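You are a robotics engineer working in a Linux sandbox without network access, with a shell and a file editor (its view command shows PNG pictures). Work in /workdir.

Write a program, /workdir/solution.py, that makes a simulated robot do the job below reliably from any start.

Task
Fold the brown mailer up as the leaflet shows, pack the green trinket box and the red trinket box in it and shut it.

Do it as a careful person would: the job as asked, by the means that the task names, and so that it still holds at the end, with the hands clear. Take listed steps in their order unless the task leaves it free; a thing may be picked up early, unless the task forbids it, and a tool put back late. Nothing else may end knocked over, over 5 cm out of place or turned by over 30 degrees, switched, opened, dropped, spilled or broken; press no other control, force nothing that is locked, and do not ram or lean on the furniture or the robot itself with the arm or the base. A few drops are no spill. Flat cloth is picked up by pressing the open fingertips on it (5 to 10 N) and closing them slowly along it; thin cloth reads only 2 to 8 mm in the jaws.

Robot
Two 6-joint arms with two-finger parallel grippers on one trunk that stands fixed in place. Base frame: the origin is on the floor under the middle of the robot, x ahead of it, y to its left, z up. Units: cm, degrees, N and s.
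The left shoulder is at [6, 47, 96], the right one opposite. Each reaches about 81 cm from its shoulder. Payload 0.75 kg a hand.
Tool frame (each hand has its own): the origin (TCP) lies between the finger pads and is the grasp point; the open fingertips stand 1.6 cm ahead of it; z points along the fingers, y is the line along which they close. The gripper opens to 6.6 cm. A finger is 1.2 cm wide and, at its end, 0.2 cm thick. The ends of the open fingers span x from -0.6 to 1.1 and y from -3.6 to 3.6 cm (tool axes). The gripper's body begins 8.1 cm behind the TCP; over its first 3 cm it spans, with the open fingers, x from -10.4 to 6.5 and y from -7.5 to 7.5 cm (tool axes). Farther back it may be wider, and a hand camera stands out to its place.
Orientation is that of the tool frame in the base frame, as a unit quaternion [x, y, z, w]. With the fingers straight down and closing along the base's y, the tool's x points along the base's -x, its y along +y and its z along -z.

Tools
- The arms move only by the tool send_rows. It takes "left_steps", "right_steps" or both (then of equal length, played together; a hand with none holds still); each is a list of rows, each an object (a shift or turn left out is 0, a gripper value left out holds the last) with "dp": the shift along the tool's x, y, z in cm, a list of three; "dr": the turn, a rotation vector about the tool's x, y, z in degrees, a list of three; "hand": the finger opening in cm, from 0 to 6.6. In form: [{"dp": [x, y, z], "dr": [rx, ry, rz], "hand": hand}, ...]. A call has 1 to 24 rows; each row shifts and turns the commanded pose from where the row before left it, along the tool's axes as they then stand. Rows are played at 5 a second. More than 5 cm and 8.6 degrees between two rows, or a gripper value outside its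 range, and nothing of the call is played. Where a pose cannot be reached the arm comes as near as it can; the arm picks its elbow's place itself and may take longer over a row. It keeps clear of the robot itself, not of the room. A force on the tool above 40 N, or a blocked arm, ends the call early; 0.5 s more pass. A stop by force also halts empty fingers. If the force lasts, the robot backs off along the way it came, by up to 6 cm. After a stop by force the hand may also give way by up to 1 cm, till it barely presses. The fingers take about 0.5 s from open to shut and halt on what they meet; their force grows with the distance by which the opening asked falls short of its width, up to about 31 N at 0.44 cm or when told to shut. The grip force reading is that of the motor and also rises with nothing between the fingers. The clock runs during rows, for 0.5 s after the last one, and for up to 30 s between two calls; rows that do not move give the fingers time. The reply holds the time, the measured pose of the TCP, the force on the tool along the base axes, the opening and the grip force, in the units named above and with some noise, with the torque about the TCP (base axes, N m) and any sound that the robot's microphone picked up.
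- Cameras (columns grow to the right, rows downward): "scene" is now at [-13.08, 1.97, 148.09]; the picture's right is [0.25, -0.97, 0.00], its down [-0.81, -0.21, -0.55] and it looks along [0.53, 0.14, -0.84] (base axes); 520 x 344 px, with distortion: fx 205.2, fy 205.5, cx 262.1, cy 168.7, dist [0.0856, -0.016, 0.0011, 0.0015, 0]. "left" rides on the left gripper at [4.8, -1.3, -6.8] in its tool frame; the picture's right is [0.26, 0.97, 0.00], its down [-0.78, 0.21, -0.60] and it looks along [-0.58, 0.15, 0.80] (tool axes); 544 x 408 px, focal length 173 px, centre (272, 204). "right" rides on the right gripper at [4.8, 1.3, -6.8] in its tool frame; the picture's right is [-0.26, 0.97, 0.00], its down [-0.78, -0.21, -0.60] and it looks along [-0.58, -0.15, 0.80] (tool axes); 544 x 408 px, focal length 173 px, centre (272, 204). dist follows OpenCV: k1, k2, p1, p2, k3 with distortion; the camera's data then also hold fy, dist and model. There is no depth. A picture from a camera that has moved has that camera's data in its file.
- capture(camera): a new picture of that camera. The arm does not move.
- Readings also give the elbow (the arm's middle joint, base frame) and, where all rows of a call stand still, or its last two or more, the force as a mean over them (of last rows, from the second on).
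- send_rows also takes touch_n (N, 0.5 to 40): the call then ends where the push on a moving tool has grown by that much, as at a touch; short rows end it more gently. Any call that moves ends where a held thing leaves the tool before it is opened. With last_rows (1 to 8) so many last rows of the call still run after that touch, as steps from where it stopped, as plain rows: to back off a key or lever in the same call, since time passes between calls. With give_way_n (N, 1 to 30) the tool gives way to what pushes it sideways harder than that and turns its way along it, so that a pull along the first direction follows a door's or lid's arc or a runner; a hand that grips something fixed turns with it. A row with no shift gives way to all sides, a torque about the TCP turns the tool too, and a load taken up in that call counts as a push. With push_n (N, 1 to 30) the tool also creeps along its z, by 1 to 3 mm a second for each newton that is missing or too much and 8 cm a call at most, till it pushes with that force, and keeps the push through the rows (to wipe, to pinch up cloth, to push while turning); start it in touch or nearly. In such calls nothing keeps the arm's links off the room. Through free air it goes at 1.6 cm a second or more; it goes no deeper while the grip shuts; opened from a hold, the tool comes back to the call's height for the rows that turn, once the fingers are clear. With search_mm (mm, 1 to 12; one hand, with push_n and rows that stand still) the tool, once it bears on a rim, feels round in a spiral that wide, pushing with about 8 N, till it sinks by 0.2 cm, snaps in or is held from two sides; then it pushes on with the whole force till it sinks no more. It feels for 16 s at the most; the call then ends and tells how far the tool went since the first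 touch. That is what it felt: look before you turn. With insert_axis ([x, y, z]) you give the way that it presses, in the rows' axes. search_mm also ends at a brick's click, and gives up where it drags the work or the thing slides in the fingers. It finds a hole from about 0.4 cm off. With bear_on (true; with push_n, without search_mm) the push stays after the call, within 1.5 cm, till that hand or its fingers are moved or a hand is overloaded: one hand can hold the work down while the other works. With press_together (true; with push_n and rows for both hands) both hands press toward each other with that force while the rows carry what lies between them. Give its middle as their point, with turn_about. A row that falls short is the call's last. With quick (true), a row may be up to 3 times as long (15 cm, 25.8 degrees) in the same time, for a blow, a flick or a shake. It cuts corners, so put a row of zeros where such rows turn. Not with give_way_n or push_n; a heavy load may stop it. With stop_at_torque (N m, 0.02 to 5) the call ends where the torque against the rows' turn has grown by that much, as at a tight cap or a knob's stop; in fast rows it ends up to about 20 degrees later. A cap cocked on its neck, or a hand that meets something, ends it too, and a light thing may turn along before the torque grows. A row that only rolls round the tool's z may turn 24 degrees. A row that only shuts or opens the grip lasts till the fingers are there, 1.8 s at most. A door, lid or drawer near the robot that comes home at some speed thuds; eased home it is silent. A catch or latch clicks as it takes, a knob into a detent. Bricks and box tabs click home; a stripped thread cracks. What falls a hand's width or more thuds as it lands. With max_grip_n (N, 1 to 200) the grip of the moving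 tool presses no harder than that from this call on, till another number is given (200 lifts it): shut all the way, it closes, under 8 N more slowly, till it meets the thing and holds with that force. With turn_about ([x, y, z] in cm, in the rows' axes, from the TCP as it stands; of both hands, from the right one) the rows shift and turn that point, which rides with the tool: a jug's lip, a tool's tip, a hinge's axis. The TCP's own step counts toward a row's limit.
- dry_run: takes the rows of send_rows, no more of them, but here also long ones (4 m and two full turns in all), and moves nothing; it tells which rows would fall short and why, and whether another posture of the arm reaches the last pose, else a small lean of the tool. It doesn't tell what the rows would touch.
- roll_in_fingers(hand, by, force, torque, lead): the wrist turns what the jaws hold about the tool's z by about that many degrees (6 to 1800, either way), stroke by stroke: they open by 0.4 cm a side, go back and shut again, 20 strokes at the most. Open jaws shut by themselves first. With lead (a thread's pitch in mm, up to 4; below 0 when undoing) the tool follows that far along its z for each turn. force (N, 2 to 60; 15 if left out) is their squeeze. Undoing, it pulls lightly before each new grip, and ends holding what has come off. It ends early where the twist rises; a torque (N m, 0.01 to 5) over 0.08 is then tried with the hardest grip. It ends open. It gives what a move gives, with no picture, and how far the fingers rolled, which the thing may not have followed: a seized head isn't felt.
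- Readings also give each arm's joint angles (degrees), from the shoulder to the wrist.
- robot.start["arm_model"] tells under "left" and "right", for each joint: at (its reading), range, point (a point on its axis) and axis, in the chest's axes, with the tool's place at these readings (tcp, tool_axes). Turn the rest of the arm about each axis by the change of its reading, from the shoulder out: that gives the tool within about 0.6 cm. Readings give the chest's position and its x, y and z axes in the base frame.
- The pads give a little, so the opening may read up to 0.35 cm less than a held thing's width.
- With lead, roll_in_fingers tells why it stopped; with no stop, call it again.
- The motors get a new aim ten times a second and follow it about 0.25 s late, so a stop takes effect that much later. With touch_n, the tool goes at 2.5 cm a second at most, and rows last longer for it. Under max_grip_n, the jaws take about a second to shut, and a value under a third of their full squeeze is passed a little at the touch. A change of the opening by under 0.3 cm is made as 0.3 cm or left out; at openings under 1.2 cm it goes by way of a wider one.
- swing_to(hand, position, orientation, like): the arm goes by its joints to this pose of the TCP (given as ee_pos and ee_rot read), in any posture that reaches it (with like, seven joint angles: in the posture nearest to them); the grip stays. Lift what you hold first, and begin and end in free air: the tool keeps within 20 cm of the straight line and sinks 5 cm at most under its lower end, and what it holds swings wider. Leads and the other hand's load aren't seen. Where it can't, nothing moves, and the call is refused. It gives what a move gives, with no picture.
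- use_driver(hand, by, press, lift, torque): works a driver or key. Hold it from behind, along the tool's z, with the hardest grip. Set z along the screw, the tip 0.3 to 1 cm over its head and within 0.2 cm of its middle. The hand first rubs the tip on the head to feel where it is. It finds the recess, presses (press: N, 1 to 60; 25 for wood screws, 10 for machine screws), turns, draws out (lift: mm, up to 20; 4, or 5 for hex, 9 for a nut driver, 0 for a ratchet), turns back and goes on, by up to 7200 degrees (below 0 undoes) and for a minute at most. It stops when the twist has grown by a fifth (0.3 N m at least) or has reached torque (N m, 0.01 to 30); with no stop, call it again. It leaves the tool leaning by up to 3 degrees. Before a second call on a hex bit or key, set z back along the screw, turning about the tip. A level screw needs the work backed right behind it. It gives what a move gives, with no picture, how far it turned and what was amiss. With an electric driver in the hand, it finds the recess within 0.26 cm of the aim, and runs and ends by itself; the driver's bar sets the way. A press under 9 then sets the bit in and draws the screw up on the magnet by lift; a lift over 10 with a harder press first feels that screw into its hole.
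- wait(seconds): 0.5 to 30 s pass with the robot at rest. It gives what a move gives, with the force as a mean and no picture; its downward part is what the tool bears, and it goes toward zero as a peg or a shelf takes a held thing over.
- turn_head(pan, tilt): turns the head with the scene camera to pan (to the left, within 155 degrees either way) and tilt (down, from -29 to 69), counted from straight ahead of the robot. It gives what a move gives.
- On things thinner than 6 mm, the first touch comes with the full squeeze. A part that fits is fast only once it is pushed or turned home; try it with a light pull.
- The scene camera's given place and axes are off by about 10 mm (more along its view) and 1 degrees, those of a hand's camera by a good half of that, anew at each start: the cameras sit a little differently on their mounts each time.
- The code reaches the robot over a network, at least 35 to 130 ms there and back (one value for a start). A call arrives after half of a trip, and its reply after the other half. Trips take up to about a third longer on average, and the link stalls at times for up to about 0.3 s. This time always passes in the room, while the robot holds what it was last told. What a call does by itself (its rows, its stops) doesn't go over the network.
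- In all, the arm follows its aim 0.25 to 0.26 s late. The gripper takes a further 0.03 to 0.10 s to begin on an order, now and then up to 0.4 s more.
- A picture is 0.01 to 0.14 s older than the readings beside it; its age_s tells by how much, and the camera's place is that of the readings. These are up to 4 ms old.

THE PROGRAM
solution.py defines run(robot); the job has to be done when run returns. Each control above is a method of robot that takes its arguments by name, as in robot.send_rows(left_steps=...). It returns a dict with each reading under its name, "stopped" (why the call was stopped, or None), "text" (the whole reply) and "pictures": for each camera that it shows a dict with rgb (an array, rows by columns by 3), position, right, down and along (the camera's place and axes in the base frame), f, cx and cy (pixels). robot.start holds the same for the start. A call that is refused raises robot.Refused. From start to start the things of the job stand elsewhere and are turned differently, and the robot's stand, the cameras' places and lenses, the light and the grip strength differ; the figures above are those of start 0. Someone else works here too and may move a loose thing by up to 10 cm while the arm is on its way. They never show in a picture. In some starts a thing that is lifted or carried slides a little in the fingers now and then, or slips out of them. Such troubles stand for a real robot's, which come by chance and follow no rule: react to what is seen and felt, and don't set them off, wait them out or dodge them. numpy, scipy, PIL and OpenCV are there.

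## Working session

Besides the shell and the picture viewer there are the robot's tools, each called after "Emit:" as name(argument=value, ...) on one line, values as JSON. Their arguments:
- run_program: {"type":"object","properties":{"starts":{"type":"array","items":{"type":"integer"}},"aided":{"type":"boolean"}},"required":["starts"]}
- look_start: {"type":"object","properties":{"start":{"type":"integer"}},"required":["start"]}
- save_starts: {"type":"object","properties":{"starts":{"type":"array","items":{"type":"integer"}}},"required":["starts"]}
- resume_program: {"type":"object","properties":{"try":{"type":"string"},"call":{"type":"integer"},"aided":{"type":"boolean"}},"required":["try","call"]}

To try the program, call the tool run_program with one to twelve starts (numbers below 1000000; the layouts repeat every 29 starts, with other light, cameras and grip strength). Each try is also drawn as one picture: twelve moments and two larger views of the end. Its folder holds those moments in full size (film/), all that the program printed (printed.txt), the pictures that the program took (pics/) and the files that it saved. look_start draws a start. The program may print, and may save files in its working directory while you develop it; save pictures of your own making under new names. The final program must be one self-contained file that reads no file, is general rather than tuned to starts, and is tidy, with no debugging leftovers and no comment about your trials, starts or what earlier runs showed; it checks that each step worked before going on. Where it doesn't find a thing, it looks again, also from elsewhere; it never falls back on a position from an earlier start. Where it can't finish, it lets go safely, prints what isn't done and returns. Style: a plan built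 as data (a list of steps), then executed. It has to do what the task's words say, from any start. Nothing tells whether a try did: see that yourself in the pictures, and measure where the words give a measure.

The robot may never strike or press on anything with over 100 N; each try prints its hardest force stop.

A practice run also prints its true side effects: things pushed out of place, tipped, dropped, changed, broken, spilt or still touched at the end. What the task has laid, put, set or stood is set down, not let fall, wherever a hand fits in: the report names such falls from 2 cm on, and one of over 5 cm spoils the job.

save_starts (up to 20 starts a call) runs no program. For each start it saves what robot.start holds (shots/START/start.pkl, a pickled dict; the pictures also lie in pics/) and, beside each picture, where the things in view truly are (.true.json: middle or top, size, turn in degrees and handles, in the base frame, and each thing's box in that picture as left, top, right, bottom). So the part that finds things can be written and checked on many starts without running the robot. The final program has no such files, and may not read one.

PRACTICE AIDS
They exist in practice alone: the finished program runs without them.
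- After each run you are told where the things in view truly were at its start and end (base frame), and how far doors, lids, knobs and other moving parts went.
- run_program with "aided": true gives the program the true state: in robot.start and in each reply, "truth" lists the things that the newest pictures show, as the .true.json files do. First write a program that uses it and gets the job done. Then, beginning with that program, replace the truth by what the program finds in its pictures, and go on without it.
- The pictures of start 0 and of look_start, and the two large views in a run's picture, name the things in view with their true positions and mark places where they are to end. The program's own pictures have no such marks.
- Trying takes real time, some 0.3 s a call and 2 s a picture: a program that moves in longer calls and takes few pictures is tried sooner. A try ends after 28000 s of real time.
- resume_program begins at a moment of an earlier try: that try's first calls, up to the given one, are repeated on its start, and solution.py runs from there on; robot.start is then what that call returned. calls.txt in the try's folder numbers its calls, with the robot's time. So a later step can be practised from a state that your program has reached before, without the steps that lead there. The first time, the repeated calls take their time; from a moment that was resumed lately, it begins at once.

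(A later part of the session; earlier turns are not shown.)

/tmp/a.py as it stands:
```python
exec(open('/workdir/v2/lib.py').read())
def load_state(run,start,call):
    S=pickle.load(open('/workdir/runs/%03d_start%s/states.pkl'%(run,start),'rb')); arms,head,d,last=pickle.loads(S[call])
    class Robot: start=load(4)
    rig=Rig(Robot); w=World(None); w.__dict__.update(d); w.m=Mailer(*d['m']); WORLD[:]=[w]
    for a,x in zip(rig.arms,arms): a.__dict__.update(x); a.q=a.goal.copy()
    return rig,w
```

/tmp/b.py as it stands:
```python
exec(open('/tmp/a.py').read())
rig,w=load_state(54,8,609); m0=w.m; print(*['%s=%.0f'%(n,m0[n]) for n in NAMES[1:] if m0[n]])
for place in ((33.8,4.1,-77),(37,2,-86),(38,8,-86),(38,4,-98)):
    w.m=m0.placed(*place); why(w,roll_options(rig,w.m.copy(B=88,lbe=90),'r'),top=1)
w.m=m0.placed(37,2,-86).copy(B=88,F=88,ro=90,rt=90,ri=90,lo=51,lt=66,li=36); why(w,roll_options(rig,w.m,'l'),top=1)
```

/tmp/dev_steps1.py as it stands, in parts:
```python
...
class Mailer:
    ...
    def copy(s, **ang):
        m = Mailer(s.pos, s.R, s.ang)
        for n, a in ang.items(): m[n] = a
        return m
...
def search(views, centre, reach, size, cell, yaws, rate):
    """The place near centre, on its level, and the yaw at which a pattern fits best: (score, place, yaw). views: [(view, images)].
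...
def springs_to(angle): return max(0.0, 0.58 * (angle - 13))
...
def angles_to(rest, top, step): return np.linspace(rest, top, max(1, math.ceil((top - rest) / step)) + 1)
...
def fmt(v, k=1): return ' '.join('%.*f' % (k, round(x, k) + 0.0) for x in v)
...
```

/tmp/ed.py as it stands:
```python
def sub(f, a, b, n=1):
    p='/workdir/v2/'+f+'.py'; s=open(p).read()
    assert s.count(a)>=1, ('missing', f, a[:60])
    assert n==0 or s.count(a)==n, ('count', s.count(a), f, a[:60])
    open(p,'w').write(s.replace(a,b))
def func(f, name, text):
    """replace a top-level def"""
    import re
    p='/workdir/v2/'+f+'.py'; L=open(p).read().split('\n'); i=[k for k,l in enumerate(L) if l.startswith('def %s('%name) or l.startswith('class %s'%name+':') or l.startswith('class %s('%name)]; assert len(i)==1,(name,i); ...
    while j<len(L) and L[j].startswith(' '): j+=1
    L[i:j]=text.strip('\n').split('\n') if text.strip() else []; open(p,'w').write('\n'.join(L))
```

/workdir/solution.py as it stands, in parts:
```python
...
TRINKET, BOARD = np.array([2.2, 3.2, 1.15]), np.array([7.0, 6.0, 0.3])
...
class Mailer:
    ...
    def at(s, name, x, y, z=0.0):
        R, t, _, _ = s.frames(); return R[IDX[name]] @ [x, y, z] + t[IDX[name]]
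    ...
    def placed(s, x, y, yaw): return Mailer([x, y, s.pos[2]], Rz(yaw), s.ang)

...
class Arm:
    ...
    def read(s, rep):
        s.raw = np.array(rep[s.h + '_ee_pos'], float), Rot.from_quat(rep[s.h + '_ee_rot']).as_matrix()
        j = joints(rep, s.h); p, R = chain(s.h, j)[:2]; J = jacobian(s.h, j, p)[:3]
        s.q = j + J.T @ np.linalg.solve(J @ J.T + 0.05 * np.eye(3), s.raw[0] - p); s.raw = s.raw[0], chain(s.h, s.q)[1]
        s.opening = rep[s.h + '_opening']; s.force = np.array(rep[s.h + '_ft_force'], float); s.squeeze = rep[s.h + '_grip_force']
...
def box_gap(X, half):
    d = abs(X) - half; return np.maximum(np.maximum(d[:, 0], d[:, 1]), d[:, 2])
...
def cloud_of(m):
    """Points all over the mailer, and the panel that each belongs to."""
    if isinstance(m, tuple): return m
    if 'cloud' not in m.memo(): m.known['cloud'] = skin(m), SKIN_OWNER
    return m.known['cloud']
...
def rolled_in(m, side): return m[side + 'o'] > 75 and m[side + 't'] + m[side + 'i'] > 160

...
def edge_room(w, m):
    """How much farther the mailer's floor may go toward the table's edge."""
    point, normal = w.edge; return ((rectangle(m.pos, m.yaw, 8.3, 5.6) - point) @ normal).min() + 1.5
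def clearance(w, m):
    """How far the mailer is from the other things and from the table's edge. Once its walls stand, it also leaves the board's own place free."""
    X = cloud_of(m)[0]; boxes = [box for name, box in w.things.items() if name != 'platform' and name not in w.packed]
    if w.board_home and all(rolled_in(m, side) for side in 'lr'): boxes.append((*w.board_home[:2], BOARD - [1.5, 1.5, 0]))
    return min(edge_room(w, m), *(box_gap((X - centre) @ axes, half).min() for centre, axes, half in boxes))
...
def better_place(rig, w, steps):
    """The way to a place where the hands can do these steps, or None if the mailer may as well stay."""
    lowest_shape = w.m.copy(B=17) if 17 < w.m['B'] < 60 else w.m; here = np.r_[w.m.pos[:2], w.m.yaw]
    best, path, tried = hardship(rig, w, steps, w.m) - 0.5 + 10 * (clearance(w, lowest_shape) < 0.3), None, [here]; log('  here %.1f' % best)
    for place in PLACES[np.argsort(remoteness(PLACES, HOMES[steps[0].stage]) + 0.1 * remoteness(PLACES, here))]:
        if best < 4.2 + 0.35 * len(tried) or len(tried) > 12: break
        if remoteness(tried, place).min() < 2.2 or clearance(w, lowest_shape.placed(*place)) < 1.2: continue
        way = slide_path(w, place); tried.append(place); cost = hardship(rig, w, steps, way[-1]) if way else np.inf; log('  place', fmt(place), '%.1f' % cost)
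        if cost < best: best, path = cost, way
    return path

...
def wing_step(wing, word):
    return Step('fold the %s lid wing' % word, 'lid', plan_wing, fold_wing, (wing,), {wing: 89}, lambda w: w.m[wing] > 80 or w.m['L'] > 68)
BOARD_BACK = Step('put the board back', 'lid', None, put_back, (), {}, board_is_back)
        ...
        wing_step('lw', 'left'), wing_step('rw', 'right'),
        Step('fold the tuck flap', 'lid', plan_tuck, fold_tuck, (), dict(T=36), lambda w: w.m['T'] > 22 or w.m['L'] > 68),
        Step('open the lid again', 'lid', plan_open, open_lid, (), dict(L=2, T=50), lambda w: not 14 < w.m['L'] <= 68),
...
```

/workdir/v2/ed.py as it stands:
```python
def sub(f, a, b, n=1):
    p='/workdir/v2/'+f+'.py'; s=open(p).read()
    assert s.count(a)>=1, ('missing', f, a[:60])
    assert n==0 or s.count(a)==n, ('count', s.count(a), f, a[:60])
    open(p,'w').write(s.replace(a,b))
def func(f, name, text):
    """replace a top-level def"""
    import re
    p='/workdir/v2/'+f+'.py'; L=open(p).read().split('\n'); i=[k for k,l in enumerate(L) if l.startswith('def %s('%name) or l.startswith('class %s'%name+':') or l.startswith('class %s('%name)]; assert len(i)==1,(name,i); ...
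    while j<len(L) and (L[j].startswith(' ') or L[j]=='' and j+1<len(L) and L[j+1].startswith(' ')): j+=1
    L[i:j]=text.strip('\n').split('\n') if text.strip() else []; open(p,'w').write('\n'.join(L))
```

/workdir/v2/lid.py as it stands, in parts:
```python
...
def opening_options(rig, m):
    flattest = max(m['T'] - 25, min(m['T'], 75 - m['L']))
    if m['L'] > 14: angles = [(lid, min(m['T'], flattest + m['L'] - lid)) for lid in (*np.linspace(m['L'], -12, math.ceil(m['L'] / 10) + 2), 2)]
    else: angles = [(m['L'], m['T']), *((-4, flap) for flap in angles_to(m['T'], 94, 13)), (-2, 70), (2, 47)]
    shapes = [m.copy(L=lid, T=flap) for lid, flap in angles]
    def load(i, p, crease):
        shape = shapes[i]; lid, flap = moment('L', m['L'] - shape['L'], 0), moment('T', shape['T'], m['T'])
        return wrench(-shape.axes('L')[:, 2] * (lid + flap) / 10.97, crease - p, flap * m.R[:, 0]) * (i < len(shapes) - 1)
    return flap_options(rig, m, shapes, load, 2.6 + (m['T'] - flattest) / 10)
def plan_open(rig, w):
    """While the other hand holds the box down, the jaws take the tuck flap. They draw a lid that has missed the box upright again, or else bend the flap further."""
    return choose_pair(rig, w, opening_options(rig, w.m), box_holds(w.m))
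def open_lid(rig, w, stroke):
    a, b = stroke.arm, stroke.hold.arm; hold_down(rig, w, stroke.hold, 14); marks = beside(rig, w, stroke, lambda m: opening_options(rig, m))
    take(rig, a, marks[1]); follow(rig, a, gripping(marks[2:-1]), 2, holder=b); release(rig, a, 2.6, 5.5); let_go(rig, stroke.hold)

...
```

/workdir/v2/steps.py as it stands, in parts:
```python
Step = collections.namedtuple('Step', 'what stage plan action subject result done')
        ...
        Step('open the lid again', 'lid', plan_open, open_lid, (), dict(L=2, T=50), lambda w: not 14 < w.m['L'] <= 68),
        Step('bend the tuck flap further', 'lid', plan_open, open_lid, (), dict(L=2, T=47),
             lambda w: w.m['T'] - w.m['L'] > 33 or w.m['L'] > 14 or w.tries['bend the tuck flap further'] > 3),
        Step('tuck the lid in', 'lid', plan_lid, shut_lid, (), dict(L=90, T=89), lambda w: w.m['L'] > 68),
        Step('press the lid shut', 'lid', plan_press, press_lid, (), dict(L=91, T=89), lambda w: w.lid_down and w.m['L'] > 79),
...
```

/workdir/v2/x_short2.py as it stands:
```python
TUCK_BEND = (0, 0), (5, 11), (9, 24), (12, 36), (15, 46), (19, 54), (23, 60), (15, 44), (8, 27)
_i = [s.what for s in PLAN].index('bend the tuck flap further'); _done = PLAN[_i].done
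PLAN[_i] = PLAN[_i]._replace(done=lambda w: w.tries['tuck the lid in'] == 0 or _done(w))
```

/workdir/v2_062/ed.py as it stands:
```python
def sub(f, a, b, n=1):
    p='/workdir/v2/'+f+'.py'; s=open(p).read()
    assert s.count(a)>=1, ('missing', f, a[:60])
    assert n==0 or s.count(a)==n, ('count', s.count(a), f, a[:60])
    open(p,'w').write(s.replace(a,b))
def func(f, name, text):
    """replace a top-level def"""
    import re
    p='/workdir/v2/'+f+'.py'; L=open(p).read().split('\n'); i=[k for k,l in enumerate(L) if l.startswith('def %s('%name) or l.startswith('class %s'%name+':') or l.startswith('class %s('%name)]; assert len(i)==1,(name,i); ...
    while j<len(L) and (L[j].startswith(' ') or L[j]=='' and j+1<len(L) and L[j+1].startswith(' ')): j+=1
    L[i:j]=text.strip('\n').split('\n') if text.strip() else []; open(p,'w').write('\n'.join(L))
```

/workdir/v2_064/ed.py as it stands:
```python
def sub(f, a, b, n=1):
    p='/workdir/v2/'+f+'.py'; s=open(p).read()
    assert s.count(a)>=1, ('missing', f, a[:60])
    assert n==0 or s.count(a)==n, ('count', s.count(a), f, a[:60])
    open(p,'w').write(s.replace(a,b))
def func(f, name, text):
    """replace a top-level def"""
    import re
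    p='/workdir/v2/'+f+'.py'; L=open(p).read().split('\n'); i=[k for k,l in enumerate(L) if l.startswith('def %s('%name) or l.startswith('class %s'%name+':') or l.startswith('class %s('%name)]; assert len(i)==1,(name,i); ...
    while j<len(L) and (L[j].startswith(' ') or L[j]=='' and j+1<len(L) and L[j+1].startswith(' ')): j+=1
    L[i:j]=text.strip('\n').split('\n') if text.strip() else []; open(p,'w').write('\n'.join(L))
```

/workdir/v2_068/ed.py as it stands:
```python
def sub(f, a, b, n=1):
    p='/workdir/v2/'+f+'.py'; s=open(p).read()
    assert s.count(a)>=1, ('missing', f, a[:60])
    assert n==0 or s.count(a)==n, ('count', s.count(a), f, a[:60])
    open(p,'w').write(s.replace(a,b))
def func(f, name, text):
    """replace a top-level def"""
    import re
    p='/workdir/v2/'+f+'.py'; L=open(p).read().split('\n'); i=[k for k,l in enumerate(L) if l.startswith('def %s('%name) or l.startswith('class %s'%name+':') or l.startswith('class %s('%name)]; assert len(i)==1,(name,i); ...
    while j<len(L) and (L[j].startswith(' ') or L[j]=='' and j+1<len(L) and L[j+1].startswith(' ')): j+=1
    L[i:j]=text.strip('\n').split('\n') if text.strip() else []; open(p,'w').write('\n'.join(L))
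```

```bash
cd /workdir && cat v2/sight.py && sed -n 95,196p v2/plan.py
```

```text
def hull_mask(v, parts):
    """The pixels that these bodies cover, each given by some of its points."""
    mask = np.zeros(v.rgb.shape[:2], np.uint8)
    for X in parts:
        X = X[(X - v.eye) @ v.axes[:, 2] > 2]
        if len(X) > 2: cv2.fillConvexPoly(mask, cv2.convexHull(np.clip(v.project(X), -3000, 3000).astype(np.int32)), 1)
    return mask
def arm_parts(a):
    posture = Posture(a, a.q, a.opening); side = (posture.fingers - posture.p) @ posture.R[:, 1] > 0; ball = 4 * np.vstack([np.eye(3), -np.eye(3)])
    boxes = [posture.p + (b[:3] + b[3:] * np.array(list(itertools.product((-1, 1), repeat=3)))) @ posture.R.T for b in BODY]
    return [posture.fingers[side], posture.fingers[~side], *boxes, (posture.forearm[:, None] + ball).reshape(-1, 3)]
def platform_parts():
    return [np.array([[x, y + dy, 83.3] for x in (4, 18.6) for dy in (0, 6)]) for y in range(-42, 60, 6)]
def hand_view(rig, a):
    v = View(rig.picture(a.h), *a.camera()); v.info = np.diag(1 / np.repeat([0.12, 0.25], 3) ** 2); v.arm, v.q = a, a.q.copy()
    v.hidden = finger_mask(a, v, a.opening) | hull_mask(v, arm_parts(rig.other(a)) + platform_parts()); v.classify()
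    return v
def head_view(rig):
    """A picture of the head's camera, placed as the last fit has found it or else as the robot gives it."""
    pic = rig.picture('scene'); v = View(pic, *(rig.head or (pic['position'], np.column_stack([pic['right'], pic['down'], pic['along']])))); v.arm = None
    v.info = np.diag(1 / np.repeat([0.15, 0.1] if rig.head else [1.5, 1.5], 3) ** 2)
    v.hidden = hull_mask(v, [part for a in rig.arms for part in arm_parts(a)] + platform_parts()); v.classify()
    return v

def aimed(a, target, toward, distance, spin):
    """The pose at which the hand's camera sees the target clear of the fingers. toward: from the camera to the target."""
    R = frame(toward, x=-UP) @ Rz(spin) @ rot([0, 8, 0]); return target - toward * distance - R @ (a.cam_p - TIP), R
def go_and_see(rig, w, a, target, views, need=3.0):
    """Take the hand to the best of these views of the target that is clear. views: (cost, azimuth, elevation, distance)."""
    other, found = standing(rig.other(a)), []
    for (cost, azimuth, elevation, distance), spin in itertools.product(views, (0, 25, -25)):
        q = a.solve(*aimed(a, target, -Rz(azimuth) @ [cosd(elevation), 0, sind(elevation)], distance, spin))
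        if allowed(q): found.append((cost + (spin / 40) ** 2 + strain(q), len(found), q))
    for q in itertools.islice((q for _, _, q in sorted(found) if w.room(Posture(a, q, 6.6), other=other) > need), 2):
        with contextlib.suppress(NoWay):
            travel(rig, w, a, q, 6.6); rig.settle(a, 0.6, 1); return
    stand_by(rig, w, a)
def with_both(rig, w, near, go):
    """Move both arms by go(arm), first the one nearer to a point. One that is held up draws back and goes last."""
    waiting = sorted(rig.arms, key=lambda a: np.linalg.norm(a.pose()[0] - near))
    for turn in range(6):
        if not waiting: return
        a = waiting.pop(0)
        try: go(a)
        except Trouble as trouble:
            log('  HELD UP', trouble); waiting.append(a)
            with contextlib.suppress(Trouble):
                if turn or not isinstance(trouble, NoWay): withdraw(rig, a, -4 * a.pose()[1][:, 2])
def views_of_mailer(m, a, wide):
    return [(((turn - wide) / 35) ** 2 + ((elevation - 54) / 14) ** 2 + ((distance - 28) / 8) ** 2, m.yaw - 90 + SIGN[a.h] * turn, elevation, distance)
            for turn, elevation, distance in itertools.product((25, 40, 55, 70, 85, 100), (46, 54, 62, 70), (28, 33, 38))]
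def all_views(rig, w):
    """What the three cameras see, without the trinket boxes that are packed."""
    views = [hand_view(rig, a) for a in rig.arms] + [head_view(rig)]
    for v in views: blank_out(w, v)
    return views
def look(rig, w, doubt):
    """Look at the mailer from both sides and from the head, and fit it. doubt: {crease: (angle before, angle expected)}."""
    X, owner = cloud_of(w.m); loose = LINEAGE[:, [IDX[name] for name in doubt]].any(1)[owner]; target = (X[loose if loose.any() else slice(None)].mean(0) + w.m.pos) / 2
    for wide in (65, 35, 90):
        with_both(rig, w, target, lambda a: go_and_see(rig, w, a, target, views_of_mailer(w.m, a, wide)))
        views = all_views(rig, w)
        if watched(rig, w, views, doubt, 'look', lambda: track(w, views, doubt)):
            if w.m['L'] < 14: spot_packed(w, views)
            rig.head = views[-1].eye, views[-1].axes; return
        target = w.m.pos
        if wide == 35: spot_board(w, views[-1], w.things['board'][0], 28)
    raise Lost('the mailer does not look as it should')
def glance(rig, w, **play):
    """Fit the mailer to what the cameras see from where they are."""
    views = all_views(rig, w)
    def work():
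        w.m = levelled(fit(w.m, views, {**play_of(w.m), **play}, (10, 7, 5, 3, 3))[0])
    watched(rig, w, views, {}, 'glance', work)
def check_still(rig, w):
    """See with the head's camera that the mailer lies where it was last seen."""
    views = [head_view(rig)]; here = find_mailer(views, w.m, 1, (-2, 0, 2))[0]; score, m = find_mailer(views, w.m, 12, range(-32, 33, 8))
    watched(rig, w, views, {}, 'still', lambda: None)
    if score > here + 0.1:
        log('  MOVED %.2f %.2f' % (here, score), fmt(m.pos - w.m.pos)); w.m = m; raise Moved('the mailer has moved')

def find_things(w, v):
    """The trinket boxes and their board, the leaflet and the table's edge, from the head's picture."""
    near = np.r_[w.m.pos[:2] + [20, -12], TABLE_Z + 2 * (BOARD[2] + TRINKET[2])]
    for name, reach in (('red', 34), ('green', 14)):
        score, near, yaw = find_trinket(v, name, near, reach); w.things[name] = near - TRINKET[2] * UP, Rz(yaw), TRINKET; log(name, '%.2f' % score, fmt(near), yaw)
    w.things.pop('board', None); spot_board(w, v, w.things['red'][0], 14); w.edge = find_table_edge(v, w.m.pos); leaflet = find_leaflet(v, w.m.pos)
    if leaflet: w.things['leaflet'] = leaflet
def find_blank(rig, w):
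    for pan, tilt in ((12, 52), (-15, 48), (40, 48)):
        rig.take(rig.robot.turn_head(pan=pan, tilt=tilt)); rig.head = None; v = head_view(rig)
        score, m = find_mailer([v], Mailer([40, 10, TABLE_Z + THICK / 2], np.eye(3)), 24, range(-180, 180, 4)); log('blank %.2f' % score, fmt(m.pos), m.yaw)
        if score > 1.0:
            w.m = m; find_things(w, v); return
    raise Trouble('the mailer is nowhere to be seen')
CALIBRATION_VIEWS = (10, 0, 0, 22), (35, -20, 60, 17), (20, 20, 110, 20), (40, 5, 10, 15), (25, 22, -60, 18), (15, -22, -110, 19)
def calibration_views(rig, w, a):
    """Pictures of the flat blank with the hand leaning and spun in several ways."""
    shots, s = [], SIGN[a.h]; stand_by(rig, w, rig.other(a), 4)
    for k, (lean, swing, spin, height) in enumerate(CALIBRATION_VIEWS):
        for higher, more in itertools.product((0, 4), range(0, 45, 5)):
            R = stance(a.h, w.m.pos, lean + more, s * swing, s * spin); camera = R @ a.cam_R; toward = unit(unit(camera[:, 2] - 0.45 * camera[:, 1]) - UP)
            p = w.m.at('floor', 0, 3) + toward * (height + higher) / toward[2] - R @ (a.cam_p - TIP); q = a.solve(np.maximum(p, [30, -99, TABLE_Z + 9]), R)
            if allowed(q, -5) and w.room(Posture(a, q, 6.6), other=standing(rig.other(a))) > 3.5:
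                travel(rig, w, a, q, (6.6, 4.0)[k % 2], 4); rig.settle(a, 0.3, 1); shots.append((a.opening, hand_view(rig, a))); break
    find_mount(a, shots)
    for opening, v in shots: v.hidden = finger_mask(a, v, opening); v.classify()
    return [v for _, v in shots]
def place_head(rig, v, seen, m):
    """Learn where the head's camera truly is, from a picture in which the blank m seems to lie elsewhere."""
    turn = m.R @ seen.R.T; v.eye, v.axes = m.pos + turn @ (v.eye - seen.pos), turn @ v.axes
    fit(m, [v], {}, (6, 5, 4, 3, 2), (1e-3, 1e-3), (1e-3, 1e-3), False); rig.head = v.eye, v.axes; log('head', fmt(v.eye - v.eye0), int(v.support))
def survey(rig, w):
    """Find the things, and learn from the flat blank where the hands and the cameras truly are."""
    for a in rig.arms[::-1]:
        q = a.q.copy(); inward_by = max(0, 15 - q[0]); q[[0, 5]] += inward_by; q[1] -= 1.5
        with contextlib.suppress(rig.robot.Refused): rig.swing(a, q)
        stand_by(rig, w, a, 4)
    for _ in range(3):
        find_blank(rig, w); views = [v for a in rig.arms for v in calibration_views(rig, w, a)]; stand_by(rig, w, rig.right, 4); v = head_view(rig)
        score, again = find_mailer([v], w.m, 12, range(-40, 41, 2))
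        if np.linalg.norm(again.pos - w.m.pos) > 1.2 or abs(again.yaw - w.m.yaw) > 3: log('blank moved', fmt(again.pos), again.yaw); continue
        w.m, good = calibrate(rig, w.m, views); log('good', good)
        if min(good) >= 4:
            place_head(rig, v, again, w.m); find_things(w, v)
            for name in COLOURS[::-1]:
                with contextlib.suppress(Trouble): see_trinket(rig, w, name)
            return
    raise Trouble('the cameras and the arms do not agree')
def commanded(a, posture, load): return Posture(a, posture.q + a.give(posture.q, wrench(load)), posture.opening)
class Stroke:
    """A way for one arm through some marks. It may come with the stroke by which the other arm holds the mailer."""
    def __init__(s, arm, marks, postures, cost, gap):
        s.arm, s.marks, s.postures, s.cost, s.gap, s.hold = arm, marks, postures, cost, gap, None
    def taken(s): return sweep([p for p, k in zip(s.postures, s.marks) if not k.alone])
    def aimed(s): return sweep([commanded(s.arm, p, k.load) for p, k in zip(s.postures, s.marks) if not k.alone])
    def leeway(s, b, posture):
        """By how much the arms' commands are clear of each other while this one pushes and the other one, in that posture, leans against it."""
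        push = max((k.load[:2] for k in s.marks), key=np.linalg.norm)
        return commanded(b, posture, np.r_[-BRACE * push, -22]).apart(s.aimed) + 1.3
def joints_for(a, marks):
    out = []
    for k in marks:
        q = a.solve(k.p, k.R)
        if not allowed(q) or (out and abs(q - out[-1]).max() > 100): return None
        out.append(q)
    return out
def strokes(w, options, other=None, least=-0.25, limit=9.0):
    """The strokes that are within reach and clear, cheapest first. options: (cost, arm, function that gives the marks, the strain in that cost)."""
    ready = []
    for n, (cost, a, make, counted) in enumerate(sorted(options, key=lambda option: option[0])):
        while ready and ready[0][0] <= cost: yield heapq.heappop(ready)[2]
        if cost > limit: break
        marks = make(); joints = joints_for(a, marks)
        if joints is None: continue
        cost += max(map(strain, joints)) - counted + 0.35 * sum(h == a.h and np.trace(R.T @ marks[-1].R) > 2.995 for h, R in w.failed); gap, postures = 1.0, []
        for k, q in list(zip(marks, joints))[::-1]:
            postures.insert(0, Posture(a, q, k.opening)); gap = min(gap, w.room(postures[0], cloud_of(k.m), k.touch, None if k.alone else other, least))
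            if gap < least: break
        else:
            cost += tightness(gap); heapq.heappush(ready, (cost, n, Stroke(a, marks, postures, cost, gap)))
    yield from (stroke for cost, _, stroke in sorted(ready) if cost <= limit)
def choose(w, options, **limits):
    for stroke in strokes(w, options, **limits): return stroke
    raise NoRoom('there is no room for the hand')
def choose_beside(rig, w, a, options):
    """The stroke for one hand while the other one stays where it is."""
    b = rig.other(a); holder = Posture(b, b.q, b.opening)
    found = itertools.islice(strokes(w, [o for o in options if o[1] is a], sweep([holder]), least=-0.9, limit=16), 5); best = None
    for stroke in found:
        if best and stroke.cost > best.cost: break
        stroke.cost += 3 * max(0, -stroke.leeway(b, holder))
        if not best or stroke.cost < best.cost: best = stroke
    if best is None: raise NoRoom('there is no room for the hand')
    return best
def choose_pair(rig, w, options, holders, in_step=False, least=-0.25):
    """A stroke for one hand, and one by which the other hand holds the mailer. holders(arm, stroke) gives the options for that."""
    best, cost, pools = None, 12.0, {}
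    for stroke in itertools.islice(strokes(w, options, limit=8), 30):
        if stroke.cost + 0.3 > cost: break
        b = rig.other(stroke.arm)
        if b not in pools: pools[b] = itertools.tee(itertools.islice(strokes(w, holders(b, stroke), limit=5), 400), 1)[0]
        for hold in copy.copy(pools[b]):
            if stroke.cost + hold.cost > cost - 0.1: break
            gap = 1.0
            for i, (k, posture) in enumerate(zip(hold.marks[::-1], hold.postures[::-1])):
                if gap > least and not k.alone: gap = min(gap, posture.apart(sweep([stroke.postures[-1 - i]]) if in_step else stroke.taken, least))
            total = stroke.cost + hold.cost + tightness(gap - least - 0.25)
            if gap > least and total < cost and not in_step: total += 3 * max(0, -stroke.leeway(b, hold.postures[-1]))
            if gap > least and total < cost: best, stroke.hold, cost = stroke, hold, total
    if best is None: raise NoRoom('there is no room for both hands')
    best.cost = cost
    return best
@functools.lru_cache(None)
def attitudes(leans, turn, around=30):
    """Tool axes that point down with these leans, in all directions and spun about the fingers."""
    return [(lean, rot(lean * np.array([cosd(az), sind(az), 0])) @ np.diag([-1.0, 1, -1]) @ Rz(spin))
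            for lean in leans for az in range(0, 360 if lean else 1, around) for spin in range(0, 360, turn)]

def raised(a, q, height, radius=99.0):
    """The posture with the fingertips at least that high, and the wrist no farther out than radius."""
    p, R = a.pose(q); p = p + max(0, TABLE_Z + height - p[2]) * UP; wrist = p - R[:, 2] * (HAND + 1.5) - SH[a.h]
    r = math.hypot(*wrist[:2]); p[:2] -= wrist[:2] / r * max(0, r - min(radius, math.sqrt(max(58.5 ** 2 - wrist[2] ** 2, 100))))
    up = a.solve(p, R)
    return up if allowed(up, 2) and abs(up - q).max() < 110 else q
def route(w, a, q1, opening, other, margin):
    """Postures that lead from the arm's goal to q1 through free air."""
    q0, best = a.goal, (-np.inf, None)
    room = lambda q: min(w.room(Posture(a, q, o), other=other) for o in {round(opening, 1), round(a.opening, 1)})
    ends = [(a.pose(q)[0], room(q)) for q in (q0, q1)]
    for h0, h1, radius in [(0, 0, 99)] + [(h, k, r) for r in (99, 40, 28) for h, k in ((10, 10), (17, 17), (26, 0), (0, 26), (26, 26), (32, 32))]:
        via = [q0, raised(a, q0, h0), raised(a, q0, h0, radius), raised(a, q1, h1, radius), raised(a, q1, h1), q1]; worst = np.inf
        for u, v in zip(via, via[1:]):
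            n = int(abs((v - u) * [1, 1, 0.9, 0.4, 0.45, 0.25]).max() / 1.6)
            for t in np.arange(1, n + 1) / max(n, 1):
                if worst < best[0]: break
                q = u + (v - u) * t; p = a.pose(q)[0]
                worst = min(worst, room(q) - min([margin] + [gap - 0.3 + 0.2 * np.linalg.norm(p - end) for end, gap in ends]))
        if worst > best[0]: best = worst, [v for u, v in zip(via, via[1:]) if abs(v - u).max() > 0.01]
        if worst >= 0: break
    if best[0] < 0.1 - margin: raise NoWay('there is no free way for the %s arm' % a.h)
    return best[1]
def travel(rig, w, a, q1, opening=None, margin=1.5):
    """Take the arm through free air to the posture q1."""
    rig.make_sure(a); rows, q0 = [], a.goal; a.planted = False
    for q in route(w, a, q1, a.opening if opening is None else opening, standing(rig.other(a)), margin):
        rows += [(v, None, np.zeros(3)) for v in rig.blend(a, q0, q)]; q0 = q
    rows += [(q1, None, np.zeros(3))]; rows[len(rows) // 2] = (rows[len(rows) // 2][0], opening, np.zeros(3))
    rig.play({a: rows})
```

```bash
cd /workdir && cp final_069.py solution.py && cat > /tmp/e75.py <<'EOF'
exec(open('/workdir/v2/ed.py').read())
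func('shift','clearance','''
def clearance(w, m, *more):
    """How far the mailer is from the table's edge, from the other things and from some more boxes."""
    X = cloud_of(m)[0]; boxes = [box for name, box in w.things.items() if name != 'platform' and name not in w.packed]
    return min(edge_room(w, m), *(box_gap((X - centre) @ axes, half).min() for centre, axes, half in (*boxes, *more)))
def room_to_stay(w, m):
    """The clearance of a place to work at. Once the mailer's walls stand, it has to leave the board's own place free."""
    if w.board_home and all(rolled_in(m, side) for side in 'lr'): return clearance(w, m, (*w.board_home[:2], BOARD - [1.5, 1.5, 0]))
    return clearance(w, m)
''')
sub('shift','10 * (clearance(w, lowest_shape) < 0.3)','10 * (room_to_stay(w, lowest_shape) < 0.3)')
sub('shift','clearance(w, lowest_shape.placed(*place)) < 1.2','room_to_stay(w, lowest_shape.placed(*place)) < 1.2')
sub('steps',"lambda w: w.m[wing] > 80 or w.m['L'] > 68","lambda w: w.m[wing] > 80 or w.m['L'] > 14")
sub('steps',"lambda w: w.m['T'] > 22 or w.m['L'] > 68","lambda w: w.m['T'] > 22 or w.m['L'] > 14 or w.tries['fold the tuck flap'] >= 1")
EOF
python3 /tmp/e75.py && cat /tmp/op.py
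```

```text
exec(open('/tmp/a.py').read())
import re,time
for st in (0,2,3,6,11,12,16,18,20,22,25,26):
    t=open('/workdir/runs/062_start%d/out.txt'%st).read(); c=int(re.search(r'## tuck the lid in (\d+)',t)[1])
    rig,w=load_state(62,st,c); m0=w.m; out=[]
    for L,T in ((52,45),(35,50),(20,62)):
        w.m=m0.copy(L=L,T=T,B=90); t0=time.time()
        try:
            s=plan_open(rig,w); out.append('%s %.1f hold[%s] %.0fs'%(s.arm.h[0],s.cost,fmt((s.hold.marks[-1].p-w.m.pos)@w.m.R),time.time()-t0))
        except NoRoom:
            try: s=choose(w,opening_options(rig,w.m)); out.append('(alone %.1f)'%s.cost)
            except NoRoom: out.append('none')
    print(st,fmt(m0.pos[:2]),'%.0f'%m0.yaw,'B%.1f L%.1f T%.1f'%(m0['B'],m0['L'],m0['T']),' | '.join(out))
```

```bash
cd /workdir && cat > /tmp/e76.py <<'EOF'
exec(open('/workdir/v2/ed.py').read())
sub('lid',"""    flattest = max(m['T'] - 25, min(m['T'], 75 - m['L']))
""","""    flattest, deepest = max(m['T'] - 25, min(m['T'], 75 - m['L'])), np.clip(35 + m['T'] / 0.58, 94, 112)
""")
sub('lid',"angles_to(m['T'], 94, 13)), (-2, 70), (2, 47)]","angles_to(m['T'], deepest, 13)), (-2, deepest - 24), (2, springs_to(deepest))]")
sub('steps',"""        Step('bend the tuck flap further', 'lid', plan_open, open_lid, (), dict(L=2, T=47),
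             lambda w: w.m['T'] - w.m['L'] > 33 or w.m['L'] > 14 or w.tries['bend the tuck flap further'] > 3),
""","""        Step('bend the tuck flap further', 'lid', plan_open, open_lid, (), dict(L=2, T=50),
             lambda w: flap_is_bent(w) or w.m['L'] > 14 or w.tries['bend the tuck flap further'] > 3),
""")
sub('lid',"def open_lid(rig, w, stroke):","""def flap_is_bent(w): return w.m['T'] - w.m['L'] > (44 if w.tries['open the lid again'] else 33)
def open_lid(rig, w, stroke):""")
EOF
python3 /tmp/e76.py && cat > /tmp/op2.py <<'EOF'
exec(open('/tmp/a.py').read())
import re,time,glob
for d in sorted(glob.glob('/workdir/runs/068_start*')):
    st=d.split('start')[1]; t=open(d+'/out.txt').read(); c=int(re.search(r'## tuck the lid in (\d+)',t)[1])
    rig,w=load_state(68,st,c); m0=w.m; out=[]
    for L,T in ((6,33),(8,43),(8,50)):
        w.m=m0.copy(L=L,T=T,B=90); t0=time.time()
        try:
            s=plan_open(rig,w); out.append('%s %.1f %.0fs'%(s.arm.h[0],s.cost,time.time()-t0))
        except NoRoom: out.append('none')
    print(st,fmt(m0.pos[:2]),'%.0f'%m0.yaw,'L%.1f T%.1f'%(m0['L'],m0['T']),' | '.join(out))
EOF
cd /tmp && OMP_NUM_THREADS=1 python3 /tmp/op2.py; grep -n "def angles_to" -A3 /workdir/v2/*.py
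```

```text
70 37.7 3.6 -77 L0.0 T39.1 l 1.0 2s | r 4.6 1s | l 6.0 1s
71 38.7 4.4 -77 L3.3 T36.0 l 1.0 2s | r 4.2 1s | r 3.1 1s
72 35.6 3.5 -79 L0.0 T37.9 l 1.0 2s | none | l 5.8 1s
73 39.5 1.4 -61 L0.0 T40.3 l 1.0 2s | r 3.1 1s | r 3.0 1s
74 38.1 1.9 -62 L0.0 T39.8 l 1.0 1s | r 3.5 1s | r 3.2 1s
75 38.3 0.7 -62 L0.0 T39.2 l 1.0 1s | r 3.1 1s | r 2.8 1s
76 39.8 3.3 -66 L0.0 T37.2 l 1.0 1s | l 3.1 1s | l 3.0 1s
77 36.5 5.4 -73 L0.0 T39.6 l 1.0 1s | r 4.7 0s | r 5.6 1s
78 36.8 2.6 -72 L0.0 T37.1 l 1.0 2s | r 3.9 0s | r 4.4 0s
79 34.8 3.0 -78 L0.0 T39.6 l 1.0 1s | none | none
80 38.2 4.4 -66 L0.0 T39.4 l 1.0 1s | r 4.4 0s | r 4.2 0s
81 39.8 2.9 -75 L6.2 T34.1 l 1.0 1s | l 2.7 1s | l 2.4 1s
/workdir/v2/fold.py:114:def angles_to(rest, top, step): return np.linspace(rest, top, max(1, math.ceil((top - rest) / step)) + 1)
/workdir/v2/fold.py-115-def ear_options(rig, m, ear):
/workdir/v2/fold.py-116-    front, sx, fast = ear[1] == 'f', hand_of(ear), bool(held_fast(m)); wall = lambda t: {'F': max(86, m['F'])} if front else {'B': m['B'] + (min(m['B'], 18) - m['B']) * ramp(t, 100, 175) * (not fast)}
/workdir/v2/fold.py-117-    shapes = [m.copy(**{ear: t}, **wall(t)) for t in angles_to(m[ear], 158 if fast and not front else 174, 18)]
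```

```bash
cd /workdir && sed -i "s|np.clip(35 + m\['T'\] / 0.58, 94, 112)|np.clip(35 + m['T'] / 0.58, 94, 105)|" v2/lid.py && cd /tmp && sed -i 's/((6,33),(8,43),(8,50))/((8,43),(8,50),(9,20))/' op2.py && OMP_NUM_THREADS=1 python3 /tmp/op2.py
```

```text
70 37.7 3.6 -77 L0.0 T39.1 r 3.8 1s | r 3.6 1s | l 1.0 1s
71 38.7 4.4 -77 L3.3 T36.0 r 3.5 1s | l 3.0 1s | l 1.0 1s
72 35.6 3.5 -79 L0.0 T37.9 none | l 4.3 1s | l 1.0 2s
73 39.5 1.4 -61 L0.0 T40.3 r 2.8 1s | r 2.8 1s | l 1.0 1s
74 38.1 1.9 -62 L0.0 T39.8 r 3.4 1s | r 3.4 1s | l 1.0 1s
75 38.3 0.7 -62 L0.0 T39.2 r 2.9 1s | r 2.8 1s | l 1.0 1s
76 39.8 3.3 -66 L0.0 T37.2 l 2.6 1s | l 2.5 1s | l 1.0 1s
77 36.5 5.4 -73 L0.0 T39.6 l 5.4 1s | l 4.6 1s | l 1.0 1s
78 36.8 2.6 -72 L0.0 T37.1 r 3.3 1s | r 3.4 0s | l 1.0 1s
79 34.8 3.0 -78 L0.0 T39.6 none | none | l 1.0 1s
80 38.2 4.4 -66 L0.0 T39.4 r 3.5 0s | r 3.5 1s | l 1.0 1s
81 39.8 2.9 -75 L6.2 T34.1 l 2.7 1s | l 2.1 1s | l 1.0 1s
```

```bash
cd /workdir && cat > /tmp/e77.py <<'EOF'
exec(open('/workdir/v2/ed.py').read())
sub('lid',"*((-4, flap) for flap in angles_to(","*((min(-4, 90 - flap), flap) for flap in angles_to(")
EOF
python3 /tmp/e77.py; cd /tmp && OMP_NUM_THREADS=1 python3 /tmp/op2.py; cd /workdir; python3 b.py 069_start85:1028 steps=9 extra=x_short2.py
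```

```text
70 37.7 3.6 -77 L0.0 T39.1 l 2.2 2s | l 1.6 2s | l 1.0 1s
71 38.7 4.4 -77 L3.3 T36.0 l 2.2 1s | l 1.3 1s | l 1.0 1s
72 35.6 3.5 -79 L0.0 T37.9 l 2.2 1s | l 1.7 1s | l 1.0 1s
73 39.5 1.4 -61 L0.0 T40.3 l 1.4 1s | l 1.3 1s | l 1.0 0s
74 38.1 1.9 -62 L0.0 T39.8 l 1.3 1s | l 1.2 1s | l 1.0 1s
75 38.3 0.7 -62 L0.0 T39.2 l 1.3 1s | l 1.2 1s | l 1.0 1s
76 39.8 3.3 -66 L0.0 T37.2 l 1.5 1s | l 1.2 1s | l 1.0 1s
77 36.5 5.4 -73 L0.0 T39.6 l 1.6 1s | l 1.3 1s | l 1.0 1s
78 36.8 2.6 -72 L0.0 T37.1 l 1.5 1s | l 1.3 1s | l 1.0 1s
79 34.8 3.0 -78 L0.0 T39.6 l 1.7 1s | l 1.3 1s | l 1.0 2s
80 38.2 4.4 -66 L0.0 T39.4 l 1.4 1s | l 1.2 1s | l 1.0 1s
81 39.8 2.9 -75 L6.2 T34.1 l 1.7 1s | l 1.3 1s | l 1.0 1s
resume 069_start85 at call 1028
```

Emit:
resume_program(try="069_start85", call=1028)

```text
start 85: the program ran to its end; ended at 2139 s after 282 calls; force stops 0; side effects: parcel on the floor; picture: runs/075_start85/film.png
truly, at the start (base frame, cm): brown mailer middle [30.4, 13.5, 74.1], turned -66.0 degrees; green trinket box middle [50.6, 1.9, 75.7], turned -74.0 degrees; brown mailer inside top [30.8, 13.7, 74.3], turned -66.0 degrees; red trinket box middle [52.6, -5.2, 75.7], turned -74.0 degrees; brown mailer left lid wing middle [41.7, 28.7, 74.1], turned to 0.0 degrees (shut 90.0, open 0.0); mailer leaflet middle [62.9, 48.3, 87.3], turned -37.0 degrees; brown mailer right inner wall middle [37.4, -1.9, 74.1], turned to 0.0 degrees (shut 90.0, open 0.0); brown mailer tuck flap middle [52.4, 23.5, 74.1], turned to -0.0 degrees (shut 90.0, open 0.0); brown mailer right wall top middle [36.2, 0.8, 74.1], turned to 0.0 degrees (shut 90.0, open 0.0); brown mailer lid middle [45.4, 20.3, 74.1], turned to -0.0 degrees (shut 90.0, open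 0.0); brown mailer right front ear middle [27.3, 0.6, 74.1], turned to -0.0 degrees (shut 90.0, open 0.0); brown mailer left back ear middle [33.5, 26.4, 74.1], turned to 0.0 degrees (shut 90.0, open 0.0); brown mailer right outer wall middle [35.0, 3.5, 74.1], turned to -0.0 degrees (shut 90.0, open 0.0); brown mailer back wall middle [38.0, 17.0, 74.1], turned to -0.0 degrees (shut 90.0, open 0.0); goods board middle [51.6, -1.7, 74.3], turned -74.0 degrees; brown mailer right back ear middle [42.2, 7.4, 74.1], turned to 0.0 degrees (shut 90.0, open 0.0)
truly, at the end (base frame, cm): green trinket box middle [27.9, -25.3, 2.5], turned 66.0 degrees; brown mailer inside top [20.9, -20.6, 5.9], turned -141.0 degrees; red trinket box middle [24.8, -32.5, 1.4], turned -148.0 degrees; mailer leaflet middle [62.9, 48.3, 87.3], turned -37.0 degrees
truly, parts that move: brown mailer left lid wing turns from 90 (shut) to 0 (open) degrees: 0 at the start, 0 to 90.9 on the way, 90.6 at the end; brown mailer right inner wall turns from 90 (shut) to 0 (open) degrees: 0 at the start, 0 to 88.5 on the way, 88.5 at the end; brown mailer tuck flap turns from 90 (shut) to 0 (open) degrees: -0 at the start, -0.1 to 97.3 on the way, 49 at the end; brown mailer right wall top turns from 90 (shut) to 0 (open) degrees: 0 at the start, 0 to 90.8 on the way, 90.7 at the end; brown mailer lid turns from 90 (shut) to 0 (open) degrees: -0 at the start, -11.2 to 87.2 on the way, 4.8 at the end; brown mailer right front ear turns from 90 (shut) to 0 (open) degrees: -0 at the start, -0 to 89.5 on the way, 89.5 at the end; brown mailer left back ear turns from 90 (shut) to 0 (open) degrees: 0 at the start, 0 to 0 on the way, 0 at the end; brown mailer right outer wall turns from 90 (shut) to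 0 (open) degrees: -0 at the start, -0 to 89.8 on the way, 89.4 at the end
Giving up: the mailer does not look as it should
Not done: make room for the lid; bend the tuck flap further; tuck the lid in; press the lid shut
```

```bash
cd /workdir && grep -nE "^##|look|TROUBLE|NOROOM|seen L|place|here|GIVE|mis |carried|MOVED" runs/075_start85/out.txt | cut -c1-200 | head -90
```

```text
1:## fold the tuck flap 1030
13:    mis [3, 4, 0] 2
19:## tuck the lid in 1058
30:    seen L 36 T 113
35:    seen L 47 T 108
46:    mis [0, 0, 2] 2
48:## open the lid again 1096
50:  MOVED 0.39 0.75 -1.5 -7.5 0.0
51:  TROUBLE the mailer has moved
52:    mis [0, 0, 0] 2
54:## open the lid again 1109
56:  MOVED 0.40 0.70 -3.5 -5.0 0.0
57:  TROUBLE the mailer has moved
58:    mis [1, 0, 9] 2
60:## open the lid again 1123
62:  MOVED 0.39 0.69 -3.0 -5.0 0.0
63:  TROUBLE the mailer has moved
64:    mis [7, 0, 0] 2
66:## open the lid again 1136
68:  MOVED 0.39 0.68 -3.0 -5.0 0.0
69:  TROUBLE the mailer has moved
70:    mis [9, 0, 1] 2
72:## open the lid again 1146
86:    mis [45, 33, 19] 3
92:## make room for the lid 1183
104:## bend the tuck flap further 1219
116:  TROUBLE the left hand is held up
117:    mis [143, 49, 12] 3
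119:    mis [160, 152, 0] 3
122:    mis [89, 51, 6] 3
124:GIVE UP Traceback (most recent call last):
129:    look(rig, w, {name: (before[name], angle) for name, angle in step.result.items()})
131:  File "solution.py", line 1569, in look
132:    raise Lost('the mailer does not look as it should')
133:<run_path>.Lost: the mailer does not look as it should
135:## put the board back 1272
143:    mis [161, 93, 60] 3
145:    mis [163, 208, 15] 3
148:    mis [16, 103, 45] 3
```

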